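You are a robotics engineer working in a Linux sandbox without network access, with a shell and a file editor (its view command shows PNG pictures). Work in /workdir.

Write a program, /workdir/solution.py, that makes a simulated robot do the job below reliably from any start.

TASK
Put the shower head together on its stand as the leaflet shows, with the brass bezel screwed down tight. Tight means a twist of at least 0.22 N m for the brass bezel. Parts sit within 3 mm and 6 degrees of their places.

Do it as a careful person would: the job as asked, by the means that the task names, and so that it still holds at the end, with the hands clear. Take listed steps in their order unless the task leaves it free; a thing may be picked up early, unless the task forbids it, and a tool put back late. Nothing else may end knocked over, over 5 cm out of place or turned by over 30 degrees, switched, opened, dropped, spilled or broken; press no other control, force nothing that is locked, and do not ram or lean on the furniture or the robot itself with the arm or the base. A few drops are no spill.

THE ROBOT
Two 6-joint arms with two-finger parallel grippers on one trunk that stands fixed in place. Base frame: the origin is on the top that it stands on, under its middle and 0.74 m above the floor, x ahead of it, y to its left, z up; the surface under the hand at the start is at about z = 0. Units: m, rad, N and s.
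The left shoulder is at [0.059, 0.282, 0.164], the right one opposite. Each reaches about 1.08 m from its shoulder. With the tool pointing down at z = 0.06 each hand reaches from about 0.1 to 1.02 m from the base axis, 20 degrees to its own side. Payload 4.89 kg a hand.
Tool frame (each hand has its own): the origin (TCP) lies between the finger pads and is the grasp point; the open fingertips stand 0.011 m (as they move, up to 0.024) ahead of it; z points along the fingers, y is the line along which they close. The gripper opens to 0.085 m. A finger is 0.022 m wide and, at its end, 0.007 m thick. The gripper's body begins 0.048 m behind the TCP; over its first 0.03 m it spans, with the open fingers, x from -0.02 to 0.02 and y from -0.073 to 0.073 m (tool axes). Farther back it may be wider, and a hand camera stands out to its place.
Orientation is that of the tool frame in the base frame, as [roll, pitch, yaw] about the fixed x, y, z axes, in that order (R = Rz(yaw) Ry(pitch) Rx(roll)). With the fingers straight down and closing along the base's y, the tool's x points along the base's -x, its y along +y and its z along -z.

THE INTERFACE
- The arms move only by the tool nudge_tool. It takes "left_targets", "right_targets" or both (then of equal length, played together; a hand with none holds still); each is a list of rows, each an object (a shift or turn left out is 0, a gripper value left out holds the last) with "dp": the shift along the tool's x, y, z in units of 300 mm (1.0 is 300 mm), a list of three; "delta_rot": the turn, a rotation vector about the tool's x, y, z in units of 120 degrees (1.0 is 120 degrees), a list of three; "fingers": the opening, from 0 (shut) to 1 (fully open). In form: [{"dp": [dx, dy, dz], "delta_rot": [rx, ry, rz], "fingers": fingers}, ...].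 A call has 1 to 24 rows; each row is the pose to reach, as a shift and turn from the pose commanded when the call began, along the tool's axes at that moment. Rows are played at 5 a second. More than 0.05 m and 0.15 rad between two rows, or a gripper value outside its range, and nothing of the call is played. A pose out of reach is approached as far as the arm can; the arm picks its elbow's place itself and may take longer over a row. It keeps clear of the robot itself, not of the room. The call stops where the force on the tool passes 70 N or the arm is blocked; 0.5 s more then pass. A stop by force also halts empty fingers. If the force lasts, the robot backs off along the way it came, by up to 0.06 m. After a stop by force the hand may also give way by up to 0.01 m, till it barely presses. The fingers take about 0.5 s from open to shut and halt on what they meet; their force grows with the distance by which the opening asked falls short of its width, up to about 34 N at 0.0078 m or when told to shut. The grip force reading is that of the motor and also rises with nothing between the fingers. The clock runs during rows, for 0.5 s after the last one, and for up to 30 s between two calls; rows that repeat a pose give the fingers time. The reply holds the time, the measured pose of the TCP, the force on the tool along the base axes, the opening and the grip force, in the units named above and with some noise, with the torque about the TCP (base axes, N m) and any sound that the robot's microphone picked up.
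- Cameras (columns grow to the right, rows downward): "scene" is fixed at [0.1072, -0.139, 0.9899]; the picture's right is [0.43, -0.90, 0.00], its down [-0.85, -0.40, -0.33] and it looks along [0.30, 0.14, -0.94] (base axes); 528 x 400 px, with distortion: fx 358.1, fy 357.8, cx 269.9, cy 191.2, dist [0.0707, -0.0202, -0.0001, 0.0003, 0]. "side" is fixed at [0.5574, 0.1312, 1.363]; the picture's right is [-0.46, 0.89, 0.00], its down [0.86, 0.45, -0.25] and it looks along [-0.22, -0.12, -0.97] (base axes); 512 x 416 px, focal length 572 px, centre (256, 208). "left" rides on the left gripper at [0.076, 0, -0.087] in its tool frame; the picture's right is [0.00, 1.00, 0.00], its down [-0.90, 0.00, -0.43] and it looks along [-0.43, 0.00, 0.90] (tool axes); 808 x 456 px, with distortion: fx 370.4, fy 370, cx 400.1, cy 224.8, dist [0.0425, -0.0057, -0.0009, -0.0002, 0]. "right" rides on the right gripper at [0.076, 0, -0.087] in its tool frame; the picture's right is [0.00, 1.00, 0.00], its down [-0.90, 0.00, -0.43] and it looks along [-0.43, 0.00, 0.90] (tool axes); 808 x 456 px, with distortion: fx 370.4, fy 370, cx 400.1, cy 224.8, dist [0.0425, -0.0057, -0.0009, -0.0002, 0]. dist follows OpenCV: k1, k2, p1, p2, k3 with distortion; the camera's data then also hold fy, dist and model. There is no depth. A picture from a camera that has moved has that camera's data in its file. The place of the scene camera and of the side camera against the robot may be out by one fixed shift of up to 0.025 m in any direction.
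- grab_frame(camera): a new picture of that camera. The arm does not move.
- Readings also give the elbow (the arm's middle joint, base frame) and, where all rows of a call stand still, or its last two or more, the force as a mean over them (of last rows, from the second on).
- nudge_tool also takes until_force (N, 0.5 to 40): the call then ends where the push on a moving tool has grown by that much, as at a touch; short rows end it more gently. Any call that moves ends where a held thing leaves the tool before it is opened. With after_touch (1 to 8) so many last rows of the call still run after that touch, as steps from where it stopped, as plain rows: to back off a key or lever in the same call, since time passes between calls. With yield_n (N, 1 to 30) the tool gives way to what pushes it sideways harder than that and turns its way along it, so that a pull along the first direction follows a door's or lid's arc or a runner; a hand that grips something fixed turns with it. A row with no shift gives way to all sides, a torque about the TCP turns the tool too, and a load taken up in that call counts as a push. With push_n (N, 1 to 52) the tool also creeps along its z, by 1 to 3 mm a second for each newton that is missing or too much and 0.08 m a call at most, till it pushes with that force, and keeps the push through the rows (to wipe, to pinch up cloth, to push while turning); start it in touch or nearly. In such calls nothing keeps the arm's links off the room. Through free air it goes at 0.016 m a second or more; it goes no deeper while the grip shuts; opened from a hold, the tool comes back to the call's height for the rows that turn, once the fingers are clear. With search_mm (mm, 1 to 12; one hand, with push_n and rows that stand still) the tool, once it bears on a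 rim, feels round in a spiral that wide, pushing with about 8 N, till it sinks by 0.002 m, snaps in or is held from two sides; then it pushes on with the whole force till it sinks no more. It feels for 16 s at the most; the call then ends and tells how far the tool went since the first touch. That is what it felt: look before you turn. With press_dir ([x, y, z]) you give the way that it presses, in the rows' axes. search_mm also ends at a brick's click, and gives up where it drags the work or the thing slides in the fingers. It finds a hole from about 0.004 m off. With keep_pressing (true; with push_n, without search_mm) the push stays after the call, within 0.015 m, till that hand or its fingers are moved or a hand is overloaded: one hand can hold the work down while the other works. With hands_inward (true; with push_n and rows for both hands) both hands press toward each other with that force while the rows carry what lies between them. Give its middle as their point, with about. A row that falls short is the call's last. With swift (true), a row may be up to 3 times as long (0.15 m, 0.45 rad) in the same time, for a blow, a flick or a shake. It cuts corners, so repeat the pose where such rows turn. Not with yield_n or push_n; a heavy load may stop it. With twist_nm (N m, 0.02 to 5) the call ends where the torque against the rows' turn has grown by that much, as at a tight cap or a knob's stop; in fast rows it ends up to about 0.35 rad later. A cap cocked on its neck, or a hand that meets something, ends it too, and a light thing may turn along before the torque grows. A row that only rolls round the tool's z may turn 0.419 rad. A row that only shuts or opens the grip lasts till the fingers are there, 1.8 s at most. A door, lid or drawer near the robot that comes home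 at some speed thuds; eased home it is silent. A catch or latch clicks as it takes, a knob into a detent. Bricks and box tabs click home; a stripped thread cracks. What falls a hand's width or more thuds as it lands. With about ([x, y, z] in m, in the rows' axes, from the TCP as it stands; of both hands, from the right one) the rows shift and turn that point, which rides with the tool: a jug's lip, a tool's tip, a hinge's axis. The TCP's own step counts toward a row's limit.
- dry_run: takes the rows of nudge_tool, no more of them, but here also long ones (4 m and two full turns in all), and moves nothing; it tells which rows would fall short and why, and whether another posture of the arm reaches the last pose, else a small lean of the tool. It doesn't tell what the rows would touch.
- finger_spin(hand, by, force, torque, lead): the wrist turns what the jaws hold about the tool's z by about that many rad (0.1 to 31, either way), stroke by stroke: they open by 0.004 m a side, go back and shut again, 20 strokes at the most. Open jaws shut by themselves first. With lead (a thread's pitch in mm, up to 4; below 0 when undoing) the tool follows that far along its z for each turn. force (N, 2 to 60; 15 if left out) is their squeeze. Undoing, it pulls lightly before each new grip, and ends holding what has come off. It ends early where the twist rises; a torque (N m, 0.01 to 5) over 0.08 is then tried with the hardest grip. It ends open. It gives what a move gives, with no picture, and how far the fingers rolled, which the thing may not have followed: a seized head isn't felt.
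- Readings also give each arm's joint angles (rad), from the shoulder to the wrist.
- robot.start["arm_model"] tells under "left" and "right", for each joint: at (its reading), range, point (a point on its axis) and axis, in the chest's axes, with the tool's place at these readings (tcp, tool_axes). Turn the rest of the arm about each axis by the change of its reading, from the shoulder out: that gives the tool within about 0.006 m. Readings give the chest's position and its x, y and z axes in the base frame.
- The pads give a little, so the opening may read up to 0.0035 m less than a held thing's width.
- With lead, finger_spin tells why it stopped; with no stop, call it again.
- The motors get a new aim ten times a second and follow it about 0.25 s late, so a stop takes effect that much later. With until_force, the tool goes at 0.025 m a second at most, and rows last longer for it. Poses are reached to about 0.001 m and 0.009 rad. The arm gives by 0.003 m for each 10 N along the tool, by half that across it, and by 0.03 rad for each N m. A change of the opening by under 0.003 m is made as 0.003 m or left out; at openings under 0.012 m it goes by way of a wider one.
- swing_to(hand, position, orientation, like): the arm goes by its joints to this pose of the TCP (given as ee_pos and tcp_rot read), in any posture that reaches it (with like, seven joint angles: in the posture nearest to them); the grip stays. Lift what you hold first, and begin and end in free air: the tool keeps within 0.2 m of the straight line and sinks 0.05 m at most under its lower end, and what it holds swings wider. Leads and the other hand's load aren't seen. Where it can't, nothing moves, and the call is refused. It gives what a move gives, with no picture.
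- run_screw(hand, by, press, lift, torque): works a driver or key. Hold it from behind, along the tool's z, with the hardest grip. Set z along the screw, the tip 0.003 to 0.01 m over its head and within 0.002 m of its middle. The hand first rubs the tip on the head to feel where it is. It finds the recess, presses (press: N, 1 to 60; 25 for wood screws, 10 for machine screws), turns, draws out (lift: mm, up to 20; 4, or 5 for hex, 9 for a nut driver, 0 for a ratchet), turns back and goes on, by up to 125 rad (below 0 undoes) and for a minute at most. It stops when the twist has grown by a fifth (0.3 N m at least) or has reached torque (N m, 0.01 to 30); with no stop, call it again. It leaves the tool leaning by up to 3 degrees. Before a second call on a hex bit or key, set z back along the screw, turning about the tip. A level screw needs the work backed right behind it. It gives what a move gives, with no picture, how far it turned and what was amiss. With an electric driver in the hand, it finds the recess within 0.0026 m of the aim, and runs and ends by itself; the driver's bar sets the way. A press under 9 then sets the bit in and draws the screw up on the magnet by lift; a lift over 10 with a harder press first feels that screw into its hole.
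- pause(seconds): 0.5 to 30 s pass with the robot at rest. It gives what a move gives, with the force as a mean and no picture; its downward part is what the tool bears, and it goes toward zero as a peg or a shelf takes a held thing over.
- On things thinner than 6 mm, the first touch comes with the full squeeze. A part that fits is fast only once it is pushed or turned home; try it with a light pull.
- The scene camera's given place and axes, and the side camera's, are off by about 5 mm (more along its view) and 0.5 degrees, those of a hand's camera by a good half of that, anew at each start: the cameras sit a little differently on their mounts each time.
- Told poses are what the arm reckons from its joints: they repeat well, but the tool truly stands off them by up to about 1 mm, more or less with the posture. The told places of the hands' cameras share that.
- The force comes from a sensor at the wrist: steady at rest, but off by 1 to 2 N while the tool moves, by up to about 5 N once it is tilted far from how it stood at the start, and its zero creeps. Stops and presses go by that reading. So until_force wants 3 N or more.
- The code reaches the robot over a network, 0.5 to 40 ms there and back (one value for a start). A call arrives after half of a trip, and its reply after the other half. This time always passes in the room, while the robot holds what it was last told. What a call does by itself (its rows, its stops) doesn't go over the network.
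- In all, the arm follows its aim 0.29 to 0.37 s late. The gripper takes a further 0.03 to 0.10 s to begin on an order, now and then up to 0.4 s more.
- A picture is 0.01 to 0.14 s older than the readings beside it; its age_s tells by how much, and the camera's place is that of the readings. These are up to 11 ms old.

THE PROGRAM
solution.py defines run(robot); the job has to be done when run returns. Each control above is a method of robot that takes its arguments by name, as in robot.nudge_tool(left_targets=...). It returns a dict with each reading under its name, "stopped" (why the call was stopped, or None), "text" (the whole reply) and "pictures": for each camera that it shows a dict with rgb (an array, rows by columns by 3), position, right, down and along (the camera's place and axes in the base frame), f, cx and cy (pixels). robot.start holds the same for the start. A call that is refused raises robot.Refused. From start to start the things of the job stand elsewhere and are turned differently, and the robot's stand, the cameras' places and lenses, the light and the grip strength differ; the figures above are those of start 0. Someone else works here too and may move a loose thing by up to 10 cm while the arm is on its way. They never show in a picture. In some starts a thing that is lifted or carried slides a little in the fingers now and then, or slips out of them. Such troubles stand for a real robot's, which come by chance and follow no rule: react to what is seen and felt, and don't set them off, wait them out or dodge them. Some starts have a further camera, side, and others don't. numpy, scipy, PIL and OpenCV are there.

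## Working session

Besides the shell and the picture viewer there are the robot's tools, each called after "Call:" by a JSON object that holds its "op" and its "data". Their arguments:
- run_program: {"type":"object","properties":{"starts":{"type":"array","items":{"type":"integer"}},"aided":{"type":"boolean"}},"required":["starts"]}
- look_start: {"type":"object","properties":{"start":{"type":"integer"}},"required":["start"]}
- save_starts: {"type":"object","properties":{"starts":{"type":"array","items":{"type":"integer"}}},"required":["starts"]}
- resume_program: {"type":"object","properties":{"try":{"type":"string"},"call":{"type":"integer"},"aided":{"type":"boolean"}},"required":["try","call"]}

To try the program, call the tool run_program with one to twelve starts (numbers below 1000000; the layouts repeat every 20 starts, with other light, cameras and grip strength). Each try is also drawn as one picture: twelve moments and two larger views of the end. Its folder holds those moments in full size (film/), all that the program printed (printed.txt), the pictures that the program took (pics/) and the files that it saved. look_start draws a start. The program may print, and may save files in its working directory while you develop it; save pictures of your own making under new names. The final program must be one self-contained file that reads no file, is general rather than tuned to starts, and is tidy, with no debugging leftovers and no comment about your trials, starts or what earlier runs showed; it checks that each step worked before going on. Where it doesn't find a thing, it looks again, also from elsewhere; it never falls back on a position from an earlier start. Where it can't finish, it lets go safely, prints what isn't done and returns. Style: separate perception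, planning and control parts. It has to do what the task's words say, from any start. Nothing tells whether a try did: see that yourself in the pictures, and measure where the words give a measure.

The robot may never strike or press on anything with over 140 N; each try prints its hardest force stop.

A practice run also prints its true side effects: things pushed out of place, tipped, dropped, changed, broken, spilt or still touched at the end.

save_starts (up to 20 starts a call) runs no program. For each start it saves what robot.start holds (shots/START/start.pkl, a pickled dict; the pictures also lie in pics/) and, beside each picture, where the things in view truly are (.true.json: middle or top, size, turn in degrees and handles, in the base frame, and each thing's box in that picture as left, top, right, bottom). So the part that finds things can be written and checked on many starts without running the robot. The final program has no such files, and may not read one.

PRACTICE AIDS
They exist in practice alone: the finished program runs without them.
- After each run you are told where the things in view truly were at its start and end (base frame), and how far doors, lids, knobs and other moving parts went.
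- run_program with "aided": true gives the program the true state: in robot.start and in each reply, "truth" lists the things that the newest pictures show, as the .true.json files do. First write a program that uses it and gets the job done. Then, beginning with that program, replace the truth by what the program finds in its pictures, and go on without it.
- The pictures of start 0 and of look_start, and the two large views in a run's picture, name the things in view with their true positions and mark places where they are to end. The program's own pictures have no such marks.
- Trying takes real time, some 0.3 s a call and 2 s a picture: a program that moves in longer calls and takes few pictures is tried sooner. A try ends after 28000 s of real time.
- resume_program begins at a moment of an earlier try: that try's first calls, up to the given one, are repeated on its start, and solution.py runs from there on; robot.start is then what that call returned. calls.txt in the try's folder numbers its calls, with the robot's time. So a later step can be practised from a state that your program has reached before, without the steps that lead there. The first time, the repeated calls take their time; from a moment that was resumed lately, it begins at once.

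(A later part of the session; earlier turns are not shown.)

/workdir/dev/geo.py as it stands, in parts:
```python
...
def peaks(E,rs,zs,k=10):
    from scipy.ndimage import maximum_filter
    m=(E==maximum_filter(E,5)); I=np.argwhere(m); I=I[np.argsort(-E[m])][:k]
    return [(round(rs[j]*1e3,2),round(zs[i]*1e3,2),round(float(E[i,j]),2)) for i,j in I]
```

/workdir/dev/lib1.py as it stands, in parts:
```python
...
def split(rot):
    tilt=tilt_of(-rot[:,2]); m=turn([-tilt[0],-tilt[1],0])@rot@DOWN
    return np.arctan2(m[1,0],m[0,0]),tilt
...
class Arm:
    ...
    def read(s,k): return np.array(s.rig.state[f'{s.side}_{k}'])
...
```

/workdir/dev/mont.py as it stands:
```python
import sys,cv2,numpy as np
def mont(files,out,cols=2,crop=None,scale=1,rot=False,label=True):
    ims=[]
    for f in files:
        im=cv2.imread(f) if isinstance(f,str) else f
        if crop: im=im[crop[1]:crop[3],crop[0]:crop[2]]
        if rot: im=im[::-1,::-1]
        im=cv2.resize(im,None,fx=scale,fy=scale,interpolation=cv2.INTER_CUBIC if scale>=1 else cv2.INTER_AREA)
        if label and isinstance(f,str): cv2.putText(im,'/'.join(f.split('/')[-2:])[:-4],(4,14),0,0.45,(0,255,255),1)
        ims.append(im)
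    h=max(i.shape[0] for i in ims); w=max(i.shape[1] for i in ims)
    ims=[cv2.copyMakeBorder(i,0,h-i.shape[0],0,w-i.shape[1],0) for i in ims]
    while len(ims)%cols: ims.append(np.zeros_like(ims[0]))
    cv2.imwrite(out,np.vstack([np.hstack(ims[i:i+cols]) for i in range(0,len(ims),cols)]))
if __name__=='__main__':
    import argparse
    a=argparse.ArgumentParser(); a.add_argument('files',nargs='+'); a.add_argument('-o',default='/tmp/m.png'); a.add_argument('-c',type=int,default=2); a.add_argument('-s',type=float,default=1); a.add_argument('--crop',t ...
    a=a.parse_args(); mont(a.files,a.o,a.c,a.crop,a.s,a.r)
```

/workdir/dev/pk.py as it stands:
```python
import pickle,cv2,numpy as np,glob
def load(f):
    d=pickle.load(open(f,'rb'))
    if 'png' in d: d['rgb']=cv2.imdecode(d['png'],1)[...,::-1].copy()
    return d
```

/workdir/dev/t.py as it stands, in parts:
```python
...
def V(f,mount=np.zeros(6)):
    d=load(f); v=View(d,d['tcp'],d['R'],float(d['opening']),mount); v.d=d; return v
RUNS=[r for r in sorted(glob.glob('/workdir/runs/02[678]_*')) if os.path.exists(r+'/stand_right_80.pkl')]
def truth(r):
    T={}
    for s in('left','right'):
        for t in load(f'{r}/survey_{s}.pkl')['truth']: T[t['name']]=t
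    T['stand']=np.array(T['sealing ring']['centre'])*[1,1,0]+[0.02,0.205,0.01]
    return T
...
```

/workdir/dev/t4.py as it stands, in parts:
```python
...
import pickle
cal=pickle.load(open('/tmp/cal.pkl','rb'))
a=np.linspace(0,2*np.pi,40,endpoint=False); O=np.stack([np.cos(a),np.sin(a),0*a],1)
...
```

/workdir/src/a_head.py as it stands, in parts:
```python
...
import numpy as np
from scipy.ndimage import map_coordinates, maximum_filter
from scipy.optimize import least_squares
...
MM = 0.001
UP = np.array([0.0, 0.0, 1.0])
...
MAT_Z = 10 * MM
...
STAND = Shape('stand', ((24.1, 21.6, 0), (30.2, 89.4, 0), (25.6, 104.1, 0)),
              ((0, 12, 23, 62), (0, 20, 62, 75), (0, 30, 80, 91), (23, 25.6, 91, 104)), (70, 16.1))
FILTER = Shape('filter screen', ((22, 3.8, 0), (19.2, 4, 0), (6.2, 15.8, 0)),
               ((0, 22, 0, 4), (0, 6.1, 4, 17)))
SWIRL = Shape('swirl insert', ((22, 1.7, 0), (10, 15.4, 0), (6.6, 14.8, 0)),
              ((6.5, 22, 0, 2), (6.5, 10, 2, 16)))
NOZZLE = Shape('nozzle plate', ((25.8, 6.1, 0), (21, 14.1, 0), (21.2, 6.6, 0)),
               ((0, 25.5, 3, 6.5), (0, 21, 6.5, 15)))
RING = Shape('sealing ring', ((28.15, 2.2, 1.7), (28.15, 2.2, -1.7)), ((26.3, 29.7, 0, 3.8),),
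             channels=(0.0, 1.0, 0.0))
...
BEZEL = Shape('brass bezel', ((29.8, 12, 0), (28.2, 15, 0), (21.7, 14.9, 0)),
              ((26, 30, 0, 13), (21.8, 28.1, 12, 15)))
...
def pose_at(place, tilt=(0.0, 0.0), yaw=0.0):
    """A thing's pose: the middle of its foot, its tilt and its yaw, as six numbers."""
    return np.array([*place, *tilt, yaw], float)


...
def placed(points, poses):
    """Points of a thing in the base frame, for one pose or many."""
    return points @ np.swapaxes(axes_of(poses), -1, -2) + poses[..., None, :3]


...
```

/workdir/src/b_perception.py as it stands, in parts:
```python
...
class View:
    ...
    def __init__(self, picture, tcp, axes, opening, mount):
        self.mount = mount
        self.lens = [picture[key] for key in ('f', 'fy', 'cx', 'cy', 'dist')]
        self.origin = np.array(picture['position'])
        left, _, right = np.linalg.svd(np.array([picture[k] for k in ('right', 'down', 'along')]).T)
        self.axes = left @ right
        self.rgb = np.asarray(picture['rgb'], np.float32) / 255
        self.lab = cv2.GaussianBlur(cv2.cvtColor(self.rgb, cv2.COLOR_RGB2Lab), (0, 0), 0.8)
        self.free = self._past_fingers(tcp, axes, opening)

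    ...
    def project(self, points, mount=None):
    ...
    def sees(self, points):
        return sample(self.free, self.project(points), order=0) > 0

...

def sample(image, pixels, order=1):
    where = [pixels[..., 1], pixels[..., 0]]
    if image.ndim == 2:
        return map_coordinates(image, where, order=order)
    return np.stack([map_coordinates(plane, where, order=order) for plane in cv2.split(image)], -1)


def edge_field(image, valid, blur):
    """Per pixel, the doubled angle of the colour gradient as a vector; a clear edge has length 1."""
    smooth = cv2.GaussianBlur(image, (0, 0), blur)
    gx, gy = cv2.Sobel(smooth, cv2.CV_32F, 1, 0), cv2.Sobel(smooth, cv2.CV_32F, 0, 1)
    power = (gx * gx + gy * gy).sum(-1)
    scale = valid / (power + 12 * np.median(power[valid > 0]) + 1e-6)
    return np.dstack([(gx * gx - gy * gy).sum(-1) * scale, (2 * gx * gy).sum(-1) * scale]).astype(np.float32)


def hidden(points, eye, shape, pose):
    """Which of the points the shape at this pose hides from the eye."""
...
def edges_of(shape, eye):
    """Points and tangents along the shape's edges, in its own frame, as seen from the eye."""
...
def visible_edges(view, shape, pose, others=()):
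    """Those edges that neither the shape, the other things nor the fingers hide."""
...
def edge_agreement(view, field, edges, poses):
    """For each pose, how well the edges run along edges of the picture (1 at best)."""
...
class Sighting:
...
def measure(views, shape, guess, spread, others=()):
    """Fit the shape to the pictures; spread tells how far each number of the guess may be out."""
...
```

View /tmp/m.png

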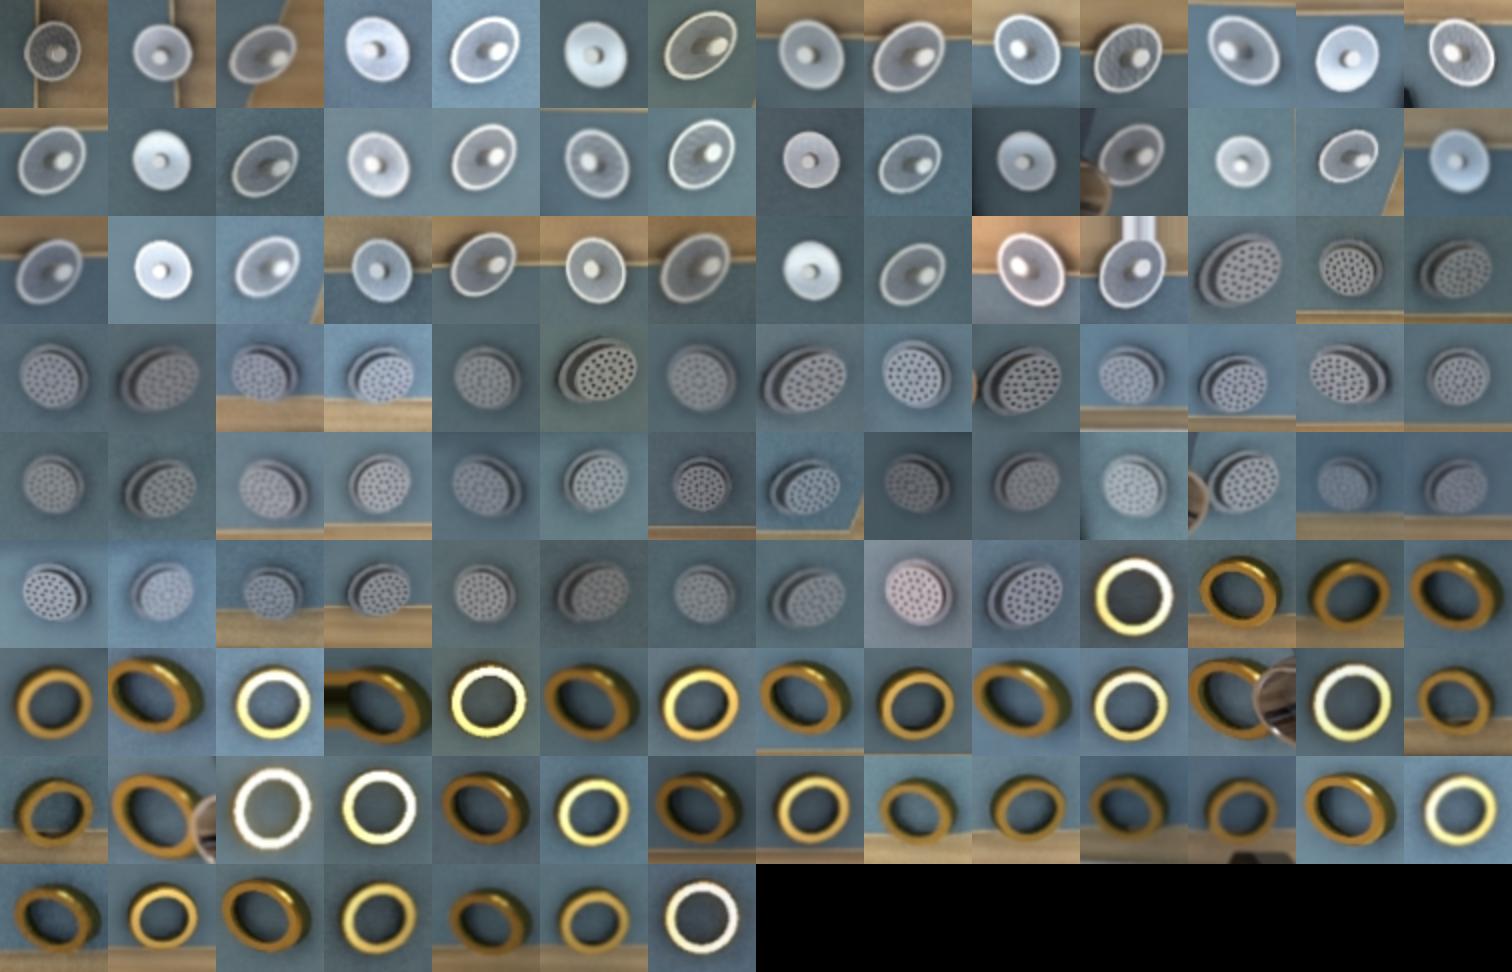

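```bash
cd /workdir; python3 - <<'E'
p='src/b_perception.py'; s=open(p).read()
old=s[s.index("def sample("):s.index("def edge_field(")]
new='''def sample(image, pixels):
    """The picture's values at these pixels; zero outside it."""
    flat = pixels.reshape(-1, 2).astype(np.float32)
    rows = np.vstack([flat, np.zeros((1024 - len(flat) % 1024, 2), np.float32)]).reshape(-1, 1024, 2)
    values = cv2.remap(image, rows, None, cv2.INTER_LINEAR).reshape(-1, *image.shape[2:])
    return values[:len(flat)].reshape(pixels.shape[:-1] + image.shape[2:])


'''
s=s.replace(old,new).replace("sample(self.free, self.project(points), order=0) > 0","sample(self.free, self.project(points)) > 0")
s=s.replace('''        self.free = self._past''','''        red, green, blue = cv2.split(np.log(cv2.GaussianBlur(self.rgb, (0, 0), 0.6) + 0.02))
        self.tint = np.dstack([green, red - green, blue - green])
        self.free = self._past''')
s+='''def ramp(value, low, high):
    return np.clip((value - low) / (high - low), 0.0, 1.0)


def likeness(view, shape, pose, others=()):
    """How well the colours at this pose suit the shape, from 0 to 1."""
    angle = np.linspace(0, 2 * np.pi, 72, endpoint=False)
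    outward = np.stack([np.cos(angle), np.sin(angle), 0 * angle], 1)

    def band(radius, height):
        points = placed((radius * outward + height * UP) * MM, pose)
        keep = view.sees(points)
        for thing in ((shape, pose), *others):
            keep &= ~hidden(points, view.origin, *thing)
        return sample(view.tint, view.project(points[keep])) if keep.sum() >= 8 else np.full((1, 3), np.nan)

    def tint(radius, height):
        return np.median(band(radius, height), 0)

    def grey(colour):
        return ramp(np.hypot(colour[1] + 0.03, colour[2] - 0.03), 0.2, 0.12)

    if shape is STAND:
        score = ramp(-tint(20, 21)[2], 0.1, 0.3) * grey(tint(55, 17) - [0, -0.06, 0.07])
    elif shape is RING:
        score = ramp(tint(28, 3) @ [0, 1, 0.5], 0.08, 0.2)
    elif shape is SWIRL:
        score = ramp(tint(16, 3) @ [0, -1, 1], 0.4, 0.55)
    elif shape is BEZEL:
        top, hole = tint(25, 15), tint(10, 15)
        score = np.maximum(ramp(hole[2] - top[2], 0.1, 0.3), ramp(top[0] - hole[0], 0.3, 0.6))
    else:
        light = band(12, 14.5 if shape is NOZZLE else 4)[:, 0]
        specks = np.abs(np.diff(light, append=light[0])).mean()
        holes = ramp(specks, 0.005, 0.03)
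        stem = ramp(tint(3, 16)[0] - tint(30, 0)[0], 0.15, 0.4)
        score = grey(tint(13, 9)) * (1 + (holes - stem) * (0.5 if shape is NOZZLE else -0.5)) / 1.5
    return float(np.nan_to_num(score))


def table_grid(x_limits, y_limits, step, height):
    x, y = np.meshgrid(np.arange(*x_limits, step), np.arange(*y_limits, step), indexing='ij')
    return np.stack([x, y, np.full_like(x, height)], -1)


def find_mat(views):
    """The limits in x and in y of the teal mat, or None."""
    grid = table_grid((0.05, 0.8), (-0.7, 0.7), 4 * MM, MAT_Z)
    teal = np.zeros(grid.shape[:2], np.uint8)
    for view in views:
        _, red, blue = cv2.split(sample(cv2.blur(view.tint, (5, 5)), view.project(grid)))
        teal |= view.sees(grid) & (red < -0.04) & (blue - red > 0.08) & (blue - red < 0.5)
    count, labels, stats, _ = cv2.connectedComponentsWithStats(cv2.morphologyEx(teal, cv2.MORPH_OPEN, np.ones((5, 5))))
    if count < 2 or stats[1:, cv2.CC_STAT_AREA].max() < 3000:
        return None
    mat = labels == 1 + stats[1:, cv2.CC_STAT_AREA].argmax()
    rows, columns = mat.sum(1), mat.sum(0)
    xs, ys = grid[rows > 0.35 * rows.max(), 0, 0], grid[0, columns > 0.35 * columns.max(), 1]
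    return (xs[0], xs[-1]), (ys[0], ys[-1])


def spot(view, shape, x_limits, y_limits, height, others=()):
    """The places in this part of the table that look most like the shape, the best first."""
    step = max(0.005 * (view.origin[2] - height), 1.2 * MM)
    grid = table_grid(x_limits, y_limits, step, height)
    inside = view.sees(grid + shape.height / 2 * UP)
    field = edge_field(view.lab * np.float32(shape.channels), view.free, 1.0)
    points, tangents = (part[::5] for part in edges_of(shape, UP))
    yaws = np.radians(np.arange(-40, 50, 10)) if shape.square else [0.0]
    scores = np.zeros((len(yaws), *inside.shape))
    for score, yaw in zip(scores, yaws):
        poses = np.c_[grid[inside], np.tile([0, 0, yaw], (inside.sum(), 1))]
        score[inside] = np.concatenate([edge_agreement(view, field, (points, tangents), chunk)
                                        for chunk in np.array_split(poses, 16)])
    best = scores.max(0)
    peaks = np.argwhere((best == maximum_filter(best, 7)) & (best > 0.12))
    found = []
    for i, j in sorted(peaks, key=lambda peak: -best[tuple(peak)])[:25]:
        pose = pose_at(grid[i, j], yaw=yaws[scores[:, i, j].argmax()])
        agreement = edge_agreement(view, field, visible_edges(view, shape, pose, others), pose)
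        found.append(Sighting(pose, min(agreement, best[i, j] + 0.2) * likeness(view, shape, pose, others)))
    return sorted(found, key=lambda sighting: -sighting.quality)


'''
open(p,'w').write(s)
p='src/a_head.py'; s=open(p).read(); s=s.replace("import map_coordinates, maximum_filter","import maximum_filter"); open(p,'w').write(s)
E
cd dev; cat > t5.py <<'E'
from t import *
import pickle
for r in sorted(glob.glob('/workdir/runs/02[678]_*'))[int(sys.argv[1])::2]:
    T=truth(r); vs=[V(f'{r}/survey_{s}.pkl') for s in('left','right')]
    t0=time.time(); X,Y=find_mat(vs); line='%s mat %s '%(r[-8:],((np.r_[X,Y]-T['stand'][[0,0,1,1]]-[-.115,.185,-.28,.28])*1e3).round())
    for sh in(STAND,FILTER,SWIRL,NOZZLE,RING,BEZEL):
        c=T['stand'] if sh is STAND else np.array(T[sh.name]['centre'])
        oth=() if sh is STAND else((STAND,pose_at(T['stand'])),)
        m=-0.03 if sh is STAND else 0.04
        F=sum([spot(v,sh,(X[0]-m,X[1]+min(m,0.03)),(Y[0]-m,Y[1]+m),0.019 if sh is RING else 0.01,oth) for v in vs],[])
        g=[f for f in F if np.hypot(*(f.pose[:2]-c[:2]))<0.018]; b=[f.quality for f in F if np.hypot(*(f.pose[:2]-c[:2]))>=0.018]
        g=max(g,key=lambda f:f.quality) if g else None
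        line+='| %s %.2f/%.2f %2.0f '%(sh.name[:3],g.quality if g else 0,max(b+[0]),np.hypot(*(g.pose[:2]-c[:2]))*1e3 if g else 99)
    print(line,'%.0fs'%(time.time()-t0))
E
export OMP_NUM_THREADS=1; python3 t5.py 0 > /tmp/o0 & python3 t5.py 1 > /tmp/o1; wait; cat /tmp/o0 /tmp/o1
```

```text
_start11 mat [14. -2.  9. -7.] | sta 0.77/0.00  2 | fil 0.00/0.51 99 | swi 0.78/0.00  7 | noz 0.00/0.00  7 | sea 0.92/0.00  2 | bra 0.97/0.43  3  5s
start100 mat [ 2. -6. 11. -5.] | sta 0.71/0.23  3 | fil 0.76/0.31  2 | swi 0.75/0.00  2 | noz 0.00/0.00  2 | sea 0.92/0.00  3 | bra 0.98/0.51  3  6s
start102 mat [ 2. -6.  7. -5.] | sta 0.70/0.44  5 | fil 0.69/0.27  6 | swi 0.75/0.00  3 | noz 0.00/0.00  7 | sea 0.90/0.00  6 | bra 0.96/0.39  4  6s
start104 mat [ 6. -6.  5. -7.] | sta 0.75/0.31  3 | fil 0.76/0.39  6 | swi 0.80/0.00  4 | noz 0.00/0.00  6 | sea 0.91/0.00  8 | bra 0.96/0.50  3  6s
start106 mat [  6.  -6.   1. -11.] | sta 0.73/0.36  5 | fil 0.79/0.38  5 | swi 0.78/0.00  3 | noz 0.00/0.00  5 | sea 0.91/0.00  1 | bra 0.98/0.49  6  6s
start108 mat [ 2. -6.  3. -9.] | sta 0.74/0.39  3 | fil 0.75/0.23  3 | swi 0.78/0.00  3 | noz 0.00/0.00  7 | sea 0.86/0.00  6 | bra 0.98/0.49  4  6s
start110 mat [ 4. -8. 11. -9.] | sta 0.69/0.20  2 | fil 0.76/0.29  4 | swi 0.74/0.00  4 | noz 0.00/0.00  2 | sea 0.89/0.00  3 | bra 0.91/0.47  3  5s
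start113 mat [ 6. -6.  9. -3.] | sta 0.73/0.08  4 | fil 0.78/0.53  1 | swi 0.77/0.00  3 | noz 0.00/0.00  2 | sea 0.92/0.00  3 | bra 0.97/0.50  3  5s
start115 mat [  4.  -8.   3. -13.] | sta 0.71/0.22  5 | fil 0.79/0.38  6 | swi 0.78/0.01  6 | noz 0.00/0.00  7 | sea 0.97/0.00  5 | bra 0.99/0.59  2  5s
start117 mat [ -2. -10.   3.  -9.] | sta 0.69/0.19  9 | fil 0.77/0.37  3 | swi 0.73/0.00 11 | noz 0.00/0.00  4 | sea 0.94/0.00  4 | bra 0.92/0.47 10  6s
start121 mat [ 6. -2.  5. -3.] | sta 0.72/0.21  4 | fil 0.80/0.26  3 | swi 0.77/0.08  3 | noz 0.00/0.00  4 | sea 0.94/0.00  2 | bra 0.97/0.51  3  5s
start124 mat [ 2. -6.  9. -3.] | sta 0.70/0.24  4 | fil 0.75/0.35  5 | swi 0.77/0.00  2 | noz 0.00/0.00  6 | sea 0.94/0.00  2 | bra 0.95/0.51  2  5s
_start18 mat [  6. -10.   3.  -9.] | sta 0.68/0.24  5 | fil 0.63/0.34  2 | swi 0.76/0.00  5 | noz 0.00/0.00  3 | sea 0.91/0.00 10 | bra 0.91/0.48  8  5s
start101 mat [  6. -10.   5.  -7.] | sta 0.72/0.36  2 | fil 0.76/0.51  2 | swi 0.80/0.00  1 | noz 0.00/0.00  5 | sea 0.92/0.00  4 | bra 0.97/0.48  2  6s
start103 mat [ 0. -8.  5. -7.] | sta 0.75/0.09  2 | fil 0.84/0.36  8 | swi 0.77/0.17  1 | noz 0.00/0.00  8 | sea 0.94/0.00  4 | bra 0.98/0.59  3  5s
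start105 mat [ 2. -6. 11. -1.] | sta 0.76/0.04  7 | fil 0.76/0.52  1 | swi 0.79/0.00  3 | noz 0.00/0.00  1 | sea 0.95/0.00  5 | bra 0.98/0.54  4  6s
start107 mat [-2. -6.  1. -7.] | sta 0.74/0.35  5 | fil 0.78/0.36  6 | swi 0.82/0.03  7 | noz 0.00/0.00  6 | sea 0.97/0.00  7 | bra 0.98/0.51  5  6s
start109 mat [ 6. -6.  5. -7.] | sta 0.70/0.13  3 | fil 0.80/0.53  1 | swi 0.79/0.00  2 | noz 0.00/0.00  5 | sea 0.88/0.00  5 | bra 0.97/0.46  1  6s
start112 mat [10. -2.  5. -7.] | sta 0.74/0.32  3 | fil 0.76/0.52  7 | swi 0.79/0.09  5 | noz 0.00/0.00  9 | sea 0.90/0.00  7 | bra 0.97/0.57  3  5s
start114 mat [  6. -10.   7.  -9.] | sta 0.71/0.22  4 | fil 0.73/0.28  2 | swi 0.76/0.14  5 | noz 0.00/0.00  3 | sea 0.92/0.00  7 | bra 0.98/0.56  4  5s
start116 mat [ 6. -2.  1. -3.] | sta 0.68/0.23  5 | fil 0.78/0.32  6 | swi 0.77/0.00  5 | noz 0.00/0.00  8 | sea 0.90/0.00  7 | bra 0.90/0.49  2  5s
start119 mat [ 0. -8.  7. -5.] | sta 0.66/0.06  1 | fil 0.81/0.31  2 | swi 0.77/0.00  1 | noz 0.00/0.00  3 | sea 0.87/0.00  7 | bra 0.96/0.40  5  6s
start123 mat [ 4. -8.  9. -7.] | sta 0.64/0.27  3 | fil 0.80/0.46  1 | swi 0.74/0.02  3 | noz 0.00/0.00  1 | sea 0.91/0.00  5 | bra 0.96/0.57  1  5s
start131 mat [ 2. -2.  9.  5.] | sta 0.70/0.01  7 | fil 0.76/0.46 11 | swi 0.75/0.00  6 | noz 0.00/0.00  7 | sea 0.86/0.09  2 | bra 0.97/0.50  4  5s
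```

```bash
cd /workdir; sed -i 's/grey(tint(13, 9))/grey(tint(13, 14.5 if shape is NOZZLE else 4))/' src/b_perception.py; cd dev; cat > t6.py <<'E'
from t import *
import pickle
cal=pickle.load(open('/tmp/cal.pkl','rb')); ims=[]
K=dict(fil=FILTER,swi=SWIRL,noz=NOZZLE,bra=BEZEL,sea=RING); rng=np.random.default_rng(0)
suffix=sys.argv[1]
for key,sh in K.items():
    E=[];Q=[]
    for r in RUNS:
        f=f'{r}/{key}_{suffix}.pkl'
        if not os.path.exists(f): continue
        d=load(f); v=V(f,cal[r,d['side']][1]); t=[t for t in d['truth'] if t['name']==sh.name]
        if not t: continue
        st=cal[r,d['side']][0]; off=st[:3]-truth(r)['stand']
        c=np.array([*t[0]['centre'][:2],.019 if sh is RING else .01])+off
        q=[]
        for s2 in K.values():
            s=measure([v],s2,pose_at(c+[*rng.normal(0,.002,2),0]),[.003,.003,.004,.13,.13,0],[(STAND,st)])
            q.append([s.quality,likeness(v,s2,s.pose,[(STAND,st)])])
            if s2 is sh:
                e=[*(s.pose[:3]-c)*1e3,*np.degrees(s.pose[3:5])]
                if np.abs(e[:3]).max()>1.5 or np.abs(e[3:]).max()>3: print(' ',f[-26:],np.array(e),q[-1],t[0]['tilt'])
                else: E.append(e)
        Q.append(q)
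    Q=np.array(Q); P=Q.prod(2)
    print(key,'mean',np.mean(E,0),'sd',np.std(E,0),'min q',Q[:,list(K).index(key)].min(0),'prod min',P.min(0),'max',P.max(0))
E
export OMP_NUM_THREADS=1; python3 t6.py near > /tmp/o0 & python3 t6.py far > /tmp/o1; wait; cat /tmp/o0 /tmp/o1;  python3 t5.py 0 > /tmp/o0 & python3 t5.py 1 > /tmp/o1; wait; cat /tmp/o0 /tmp/o1 | cut -d'|' -f5 | tr '\n' ' '; python3 - <<'E'
from t import *
mont([load(f'/workdir/runs/026_start11/survey_{s}.pkl')['rgb'][...,::-1].copy() for s in('left','right')],'/tmp/m.png',2)
E
```

```text
  s/026_start18/fil_near.pkl [ -0.35  -2.96  -3.86 -19.11  -0.6 ] [0.9142695701401415, 0.6666666865348816] 19
fil mean [ 0.18 -0.05 -0.46 -0.26 -0.46] sd [0.24 0.2  0.29 0.35 0.24] min q [0.85 0.67] prod min [0.59 0.   0.29 0.   0.  ] max [0.83 0.   0.49 0.12 0.05]
  /028_start131/swi_near.pkl [  3.76 -13.68  -1.1    0.09  -0.34] [0.8263833951033934, 1.0] 0
swi mean [-0.01 -0.08 -0.26 -0.1  -0.07] sd [0.26 0.25 0.28 0.17 0.33] min q [0.72 1.  ] prod min [0.   0.72 0.   0.16 0.  ] max [0.   0.94 0.01 0.39 0.  ]
noz mean [ 0.08 -0.02 -0.2  -0.04 -0.23] sd [0.2  0.21 0.25 0.21 0.32] min q [0.65 0.47] prod min [0.14 0.   0.37 0.   0.  ] max [0.34 0.   0.79 0.   0.  ]
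bra mean [-0.09 -0.03  0.17 -0.07  0.02] sd [0.23 0.25 0.25 0.25 0.22] min q [0.88 1.  ] prod min [0.07 0.   0.21 0.88 0.  ] max [0.3  0.   0.67 0.98 0.  ]
sea mean [-0.04 -0.04 -0.05  0.12 -0.23] sd [0.21 0.24 0.19 0.27 0.25] min q [0.98 1.  ] prod min [0.   0.   0.   0.   0.98] max [0. 0. 0. 0. 1.]
  ns/026_start18/fil_far.pkl [ -0.58  -2.4   -4.4  -17.59   0.19] [0.9280880230370223, 0.6666666865348816] 19
  s/027_start102/fil_far.pkl [ 0.67 -0.05 -1.56  1.33 -2.36] [0.8313911730612021, 0.8702909350395203] 0
  s/027_start106/fil_far.pkl [-0.01 -0.09 -0.72 -3.56 -1.03] [0.8647329556150716, 0.8801865577697754] 0
  s/027_start107/fil_far.pkl [ 0.1  -0.28 -1.05  3.08 -1.55] [0.8847408541290445, 0.8977222442626953] 0
  s/027_start108/fil_far.pkl [-0.08 -0.56 -1.09 -3.01 -1.04] [0.891677232637095, 0.9222972989082336] 0
  s/028_start114/fil_far.pkl [ 0.35  0.27 -1.98 -0.64 -1.54] [0.9178483889355126, 0.8061687350273132] 0
fil mean [ 0.29  0.36 -0.84 -0.15 -0.74] sd [0.27 0.33 0.44 1.53 0.71] min q [0.79 0.67] prod min [0.62 0.   0.27 0.   0.  ] max [0.89 0.   0.41 0.09 0.09]
swi mean [ 0.5  -0.23 -0.85 -0.04 -0.28] sd [0.33 0.23 0.44 0.21 0.27] min q [0.79 0.7 ] prod min [0.   0.55 0.   0.26 0.  ] max [0.   0.95 0.   0.44 0.  ]
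  ns/026_start11/noz_far.pkl [ 0.22  0.08 -1.53 -0.67  1.98] [0.7229423152267948, 0.7409048080444336] 0
  s/027_start102/noz_far.pkl [ 0.24 -0.07 -1.52 -0.21  0.64] [0.7342556132164948, 0.7208932042121887] 0
  s/027_start106/noz_far.pkl [ 0.22 -0.29 -1.54 -0.26  1.41] [0.8536158463918982, 0.8058857917785645] 0
  s/027_start107/noz_far.pkl [ 0.11 -0.34 -2.26 -1.03  0.25] [0.8288323127130449, 0.7867550849914551] 0
  s/028_start114/noz_far.pkl [ 0.53  0.54 -1.63  0.31  0.66] [0.7954729043046522, 0.6666666865348816] 0
  s/028_start123/noz_far.pkl [ 0.46 -0.26 -1.83 -0.11  0.42] [0.805847169765842, 0.6666666865348816] 0
  s/028_start131/noz_far.pkl [ 0.23  0.34 -1.73  0.2   1.21] [0.8577414554051674, 0.6911923289299011] 0
noz mean [-0.02  0.02 -0.92 -0.14  1.56] sd [0.32 0.28 0.4  0.48 0.89] min q [0.63 0.67] prod min [0.17 0.   0.45 0.   0.  ] max [0.41 0.   0.69 0.   0.  ]
  ns/026_start11/bra_far.pkl [ 0.12 -0.37 -1.87 -0.08 -0.64] [0.9868857219914242, 1.0] 0
  ns/026_start18/bra_far.pkl [ 0.7   0.09 -2.03 -0.07 -0.75] [0.9864878414967555, 1.0] 0
  s/027_start100/bra_far.pkl [ 2.35 -0.32 -4.97  0.39 -3.68] [0.9921177708532585, 1.0] 0
  s/028_start115/bra_far.pkl [ 1.25 -0.89 -1.83 -0.3  -1.37] [0.9913964124823151, 1.0] 0
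  s/028_start117/bra_far.pkl [ 1.18  0.08 -3.92 -0.5  -2.62] [0.9907856838282263, 1.0] 0
  s/028_start123/bra_far.pkl [ 0.73 -0.24 -2.38 -0.18 -1.3 ] [0.9784696545651094, 1.0] 0
  s/028_start124/bra_far.pkl [ 0.83 -0.43 -2.45 -0.33 -1.04] [0.9884174692672175, 1.0] 0
bra mean [ 0.04 -0.4  -0.7  -0.29  0.3 ] sd [0.41 0.35 0.45 0.17 0.55] min q [0.97 1.  ] prod min [0.09 0.   0.23 0.97 0.  ] max [0.45 0.   0.73 0.99 0.  ]
sea mean [-0.14 -0.12 -0.29  0.   -0.2 ] sd [0.31 0.21 0.29 0.2  0.25] min q [0.98 1.  ] prod min [0.   0.   0.   0.   0.98] max [0. 0. 0. 0. 1.]
 noz 0.57/0.67  2   noz 0.51/0.42  6   noz 0.44/0.48  3   noz 0.62/0.55  4   noz 0.62/0.60  3   noz 0.58/0.57  4   noz 0.52/0.54  4   noz 0.54/0.61  2   noz 0.46/0.63  6   noz 0.30/0.51  8   noz 0.60/0.51  4   noz 0.51/0.38  5   noz 0.59/0.73  8   noz 0.63/0.75  1   noz 0.55/0.55  2   noz 0.60/0.67 12   noz 0.59/0.53  8   noz 0.58/0.65  2   noz 0.56/0.59  3   noz 0.54/0.69  3   noz 0.54/0.38  5   noz 0.47/0.41  3   noz 0.49/0.68  1   noz 0.54/0.68  9  
```

View /tmp/m.png

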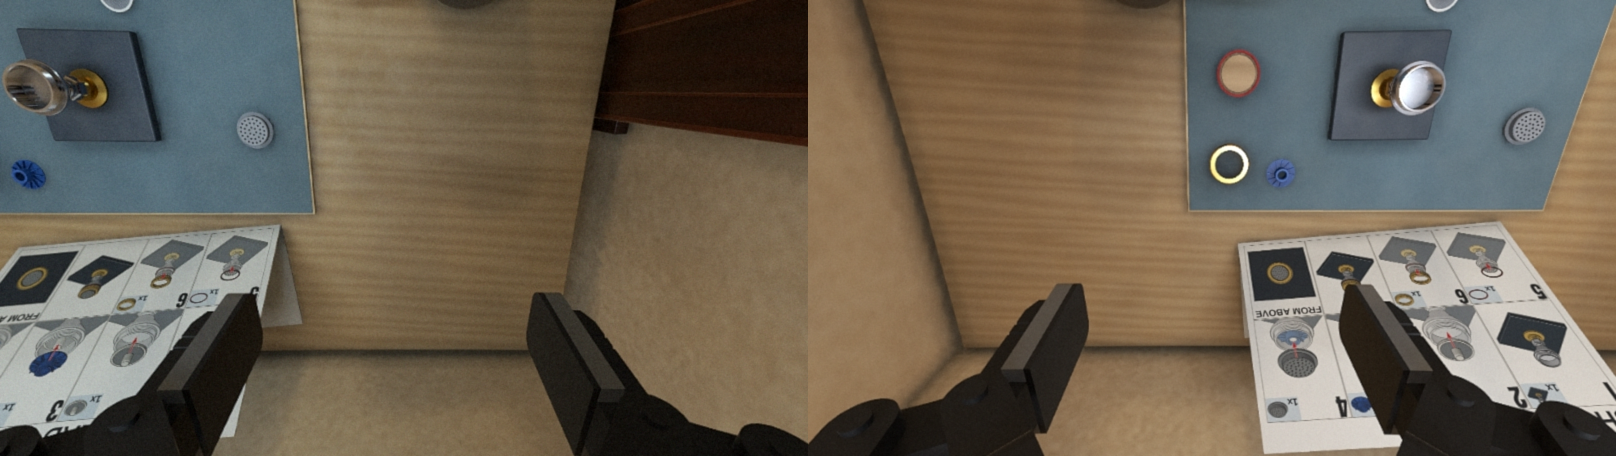

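```bash
cd /workdir/dev; cat > t7.py <<'E'
from t import *
import pickle
cal=pickle.load(open('/tmp/cal.pkl','rb'))
a=np.linspace(0,2*np.pi,144,endpoint=False); O=np.stack([np.cos(a),np.sin(a),0*a],1); A=[];PH=[]
rs=np.arange(3,20,0.5)
for r in RUNS:
    f=f'{r}/noz_near.pkl'; d=load(f); v=V(f,cal[r,d['side']][1]); t=[t for t in d['truth'] if t['name']==NOZZLE.name][0]
    s=measure([v],NOZZLE,pose_at([*t['centre'][:2],.01]),[.003,.003,0.0005,0,0,0])
    F=np.array([np.fft.rfft(sample(v.tint,v.project(placed((x*O+15*UP)*MM,s.pose)))[:,0])/72 for x in rs]); A.append(abs(F))
    PH.append([F[abs(rs-x).argmin(),k] for x,k in((5.5,6),(11.5,12),(17.5,18))])
A=np.mean(A,0)
for x,row in zip(rs,A): k=row[3:].argmax()+3; print(x,k,row[k].round(3),end=' | ')
P=np.angle(PH); print(np.degrees(np.angle(np.exp(1j*np.c_[P[:,1]-2*P[:,0],P[:,2]-3*P[:,0]]))))
E
python3 t7.py
```

```text
3.0 6 0.017 | 3.5 6 0.108 | 4.0 6 0.324 | 4.5 6 0.541 | 5.0 6 0.616 | 5.5 6 0.55 | 6.0 6 0.335 | 6.5 6 0.117 | 7.0 6 0.022 | 7.5 3 0.008 | 8.0 3 0.008 | 8.5 3 0.008 | 9.0 12 0.016 | 9.5 12 0.097 | 10.0 12 0.305 | 10.5 12 0.526 | 11.0 12 0.609 | 11.5 12 0.548 | 12.0 12 0.343 | 12.5 12 0.124 | 13.0 12 0.025 | 13.5 3 0.015 | 14.0 3 0.016 | 14.5 3 0.017 | 15.0 18 0.09 | 15.5 18 0.295 | 16.0 18 0.522 | 16.5 18 0.613 | 17.0 18 0.554 | 17.5 18 0.351 | 18.0 18 0.13 | 18.5 18 0.026 | 19.0 3 0.021 | 19.5 3 0.021 | [[ 179.41   -2.1 ]
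 [ 179.65    1.17]
 [ 178.62   -3.41]
 [-179.97   -0.41]
 [ 179.64    0.07]
 [ 179.58   -1.38]
 [-177.08    4.23]
 [ 178.47   -3.86]
 [ 176.93   -3.65]
 [-179.94    0.38]
 [-179.73    1.35]
 [-177.34    3.55]
 [ 177.34   -2.38]
 [ 179.63   -0.19]
 [-178.58   -0.42]
 [ 179.7    -1.08]
 [ 176.39   -3.17]
 [ 178.52    1.72]
 [ 177.1    -4.21]
 [-179.52    0.37]
 [-178.81    1.81]]
```

```bash
cd /workdir; ls runs/025_start8/film; grep -rh "joints allow" runs/*/printed.txt | head -5 | cut -c1-900; head -c 2500 runs/025_start8/printed.txt; python3 - <<'E'
import pickle
d=pickle.load(open('shots/0/start.pkl','rb')); print({k:v for k,v in d.items() if k not in('pictures','text','arm_model')})
E
python3 dev/mont.py $(ls runs/025_start8/film/*.png | sed -n '3p;6p;9p;12p') -o /tmp/m.png -c 2
```

```text
00_162s.png
01_171s.png
02_171s.png
03_181s.png
04_191s.png
05_201s.png
06_201s.png
07_214s.png
08_228s.png
09_241s.png
10_241s.png
11_243s.png
left joints allow a turn about the tool's z of: [2.967, -2.967]
dict_keys(['stopped', 'text', 'clock', 'left_ee_pos', 'left_tcp_rot', 'left_wrist_force', 'left_wrist_torque', 'left_opening', 'left_gripper_force', 'left_joint angles', 'left_elbow', 'right_ee_pos', 'right_tcp_rot', 'right_wrist_force', 'right_wrist_torque', 'right_opening', 'right_gripper_force', 'right_joint angles', 'right_elbow', "left joints allow a turn about the tool's z of", 'chest position', 'chest axes', 'truth', 'pictures']) dict_keys([])
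right joints allow a turn about the tool's z of: [3.84, -2.094]
right joints allow a turn about the tool's z of: [3.491, -2.443]
right joints allow a turn about the tool's z of: [0.0, -2.269]
['stopped', 'text', 'clock', 'left_ee_pos', 'left_tcp_rot', 'left_wrist_force', 'left_mean force', 'left_wrist_torque', 'left_opening', 'left_gripper_force', 'left_joint angles', 'left_elbow', 'right_ee_pos', 'right_tcp_rot', 'right_wrist_force', 'right_mean force', 'right_wrist_torque', 'right_opening', 'right_gripper_force', 'right_joint angles', 'right_elbow', "right joints allow a turn about the tool's z of", 'chest position', 'chest axes', 'truth', 'pictures']
grip t 197.4 real 4 q7 0.672 [ 0.3342 -0.0352  0.134 ] [-3.134 -0.002  3.137] F [0.5 0.  0.1] T [ 0.04  0.06 -0.01] 0.0585 19.0 [(-90.0, [0.335, -0.036, 0.104]), (11.0, [0.335, -0.035, 0.119]), (-90.0, [0.335, -0.035, 0.062])] 
stroke 2.13 t 199.3 real 13 q7 2.798 [ 0.335  -0.0348  0.1333] [-3.138  0.005  1.007] F [ 0.5 -1.7  3.4] T [0.21 0.14 0.04] 0.0585 18.8 [(-90.0, [0.335, -0.036, 0.104]), (-111.0, [0.335, -0.035, 0.119]), (-90.0, [0.335, -0.035, 0.062])] 
back t 204.3 real 20 q7 -2.606 [ 0.3344 -0.0339  0.132 ] [3.138 0.004 0.129] F [ 0.  -0.7  0.8] T [0.1 0.  0. ] 0.0692 0.1 [(-90.0, [0.335, -0.036, 0.104]), (-111.0, [0.335, -0.035, 0.119]), (-90.0, [0.335, -0.035, 0.062])] 
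stroke 7.53 t 209.3 real 38 q7 2.8 [ 0.3349 -0.0351  0.1299] [3.141 0.    1.005] F [ 0.  -0.9  3.5] T [0.07 0.01 0.03] 0.0592 18.2 [(-90.0, [0.335, -0.036, 0.104]), (-61.0, [0.335, -0.035, 0.117]), (-90.0, [0.335, -0.035, 0.062])] 
back t 213.8 real 42 q7 -2.608 [ 0.3345 -0.0351  0.1287] [ 3.14  -0.002  0.131] F [ 0.  -0.9  0.4] T [ 0.16  0.   -0.01] 0.0689 0.1 [(-90.0, [0.335, -0.036, 0.104]), (-62.0, [0.335, -0.035, 0.117]), (-90.0, [0.335, -0.035, 0.062])] 
stroke 12.95 t 218.7 real 61 q7 2.806 [ 0.3347 -0.0352  0.1271] [-3.14   0.005  0.998] F [ 0.  -1.1  3.6] T [ 0.11  0.14 -0.01] 0.0597 17.7 [(-90.0, [0.335, -0.036, 0.104]), (-12.0, [0.335, -0.035, 0.115]), (-90.0, [0.335, -0.035, 0.062])] 
back t 223.2 real 64 q7 -2.604 [ 0.3343 -0.0353  0.1261] [-3.141  0.     0.126] F [ 0.1 -0.4  0.4] T [0.07 0.01 0.  ] 0.0692 0.1 [(-90.0, [0.335, -0.036, 0.104]), (-12.0, [0.335, -0.035, 0.115]), (-90.0, [0.335, -0.035, 0.062])] 
stroke 18.35 t 228.0 real 84 q7 2.8 [ 0.3345 -0.0354  0.1247] [-3.14   0.002  1.005] F [ 1.2 -1.   0.8] T [ 0.05 -0.14 -0.01] 0.0597 18.3 [(-90.0, [0.335, -0.036, 0.104]), (39.0, [0.335, -0.035, 0.113]), (-90.0, [0.335, -0.035, 0.062])] 
back t 232.5 real 89 q7 -2.602 [ 0.3345 -0.0351  0.1243] [3.138 0.    0.125] F [-0.2  0.1  0.6] T [ 0.01 -0.02  0.01] 0.0692 0.1 [(-90.0, [0.335, -0.036, 0.104]), (3{'stopped': None, 'clock': 0.0, 'left_ee_pos': [0.629, 0.2837, 0.3065], 'left_tcp_rot': [3.141, 0.0, 3.142], 'left_wrist_force': [0.0, 0.0, 0.0], 'left_wrist_torque': [0.0, 0.0, 0.0], 'left_opening': 0.0853, 'left_gripper_force': 0.1, 'left_joint angles': [0.003, 0.187, 0.0, 1.47, 1.656, 1.571, 0.003], 'left_elbow': [0.139, 0.413, 0.5821], 'right_ee_pos': [0.6284, -0.2729, 0.3149], 'right_tcp_rot': [-3.141, 0.0, 3.142], 'right_wrist_force': [0.0, 0.0, 0.0],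 'right_wrist_torque': [0.0, 0.0, 0.0], 'right_opening': 0.0853, 'right_gripper_force': 0.1, 'right_joint angles': [0.023, 0.19, 0.0, 1.442, 1.632, 1.571, 0.023], 'right_elbow': [0.1399, -0.4109, 0.581], 'chest position': [-0.0003, 0.0002, 0.164], 'chest axes': [[1.0, -0.0002, 0.0], [0.0002, 1.0, 0.0], [0.0, 0.0, 1.0]]}
```

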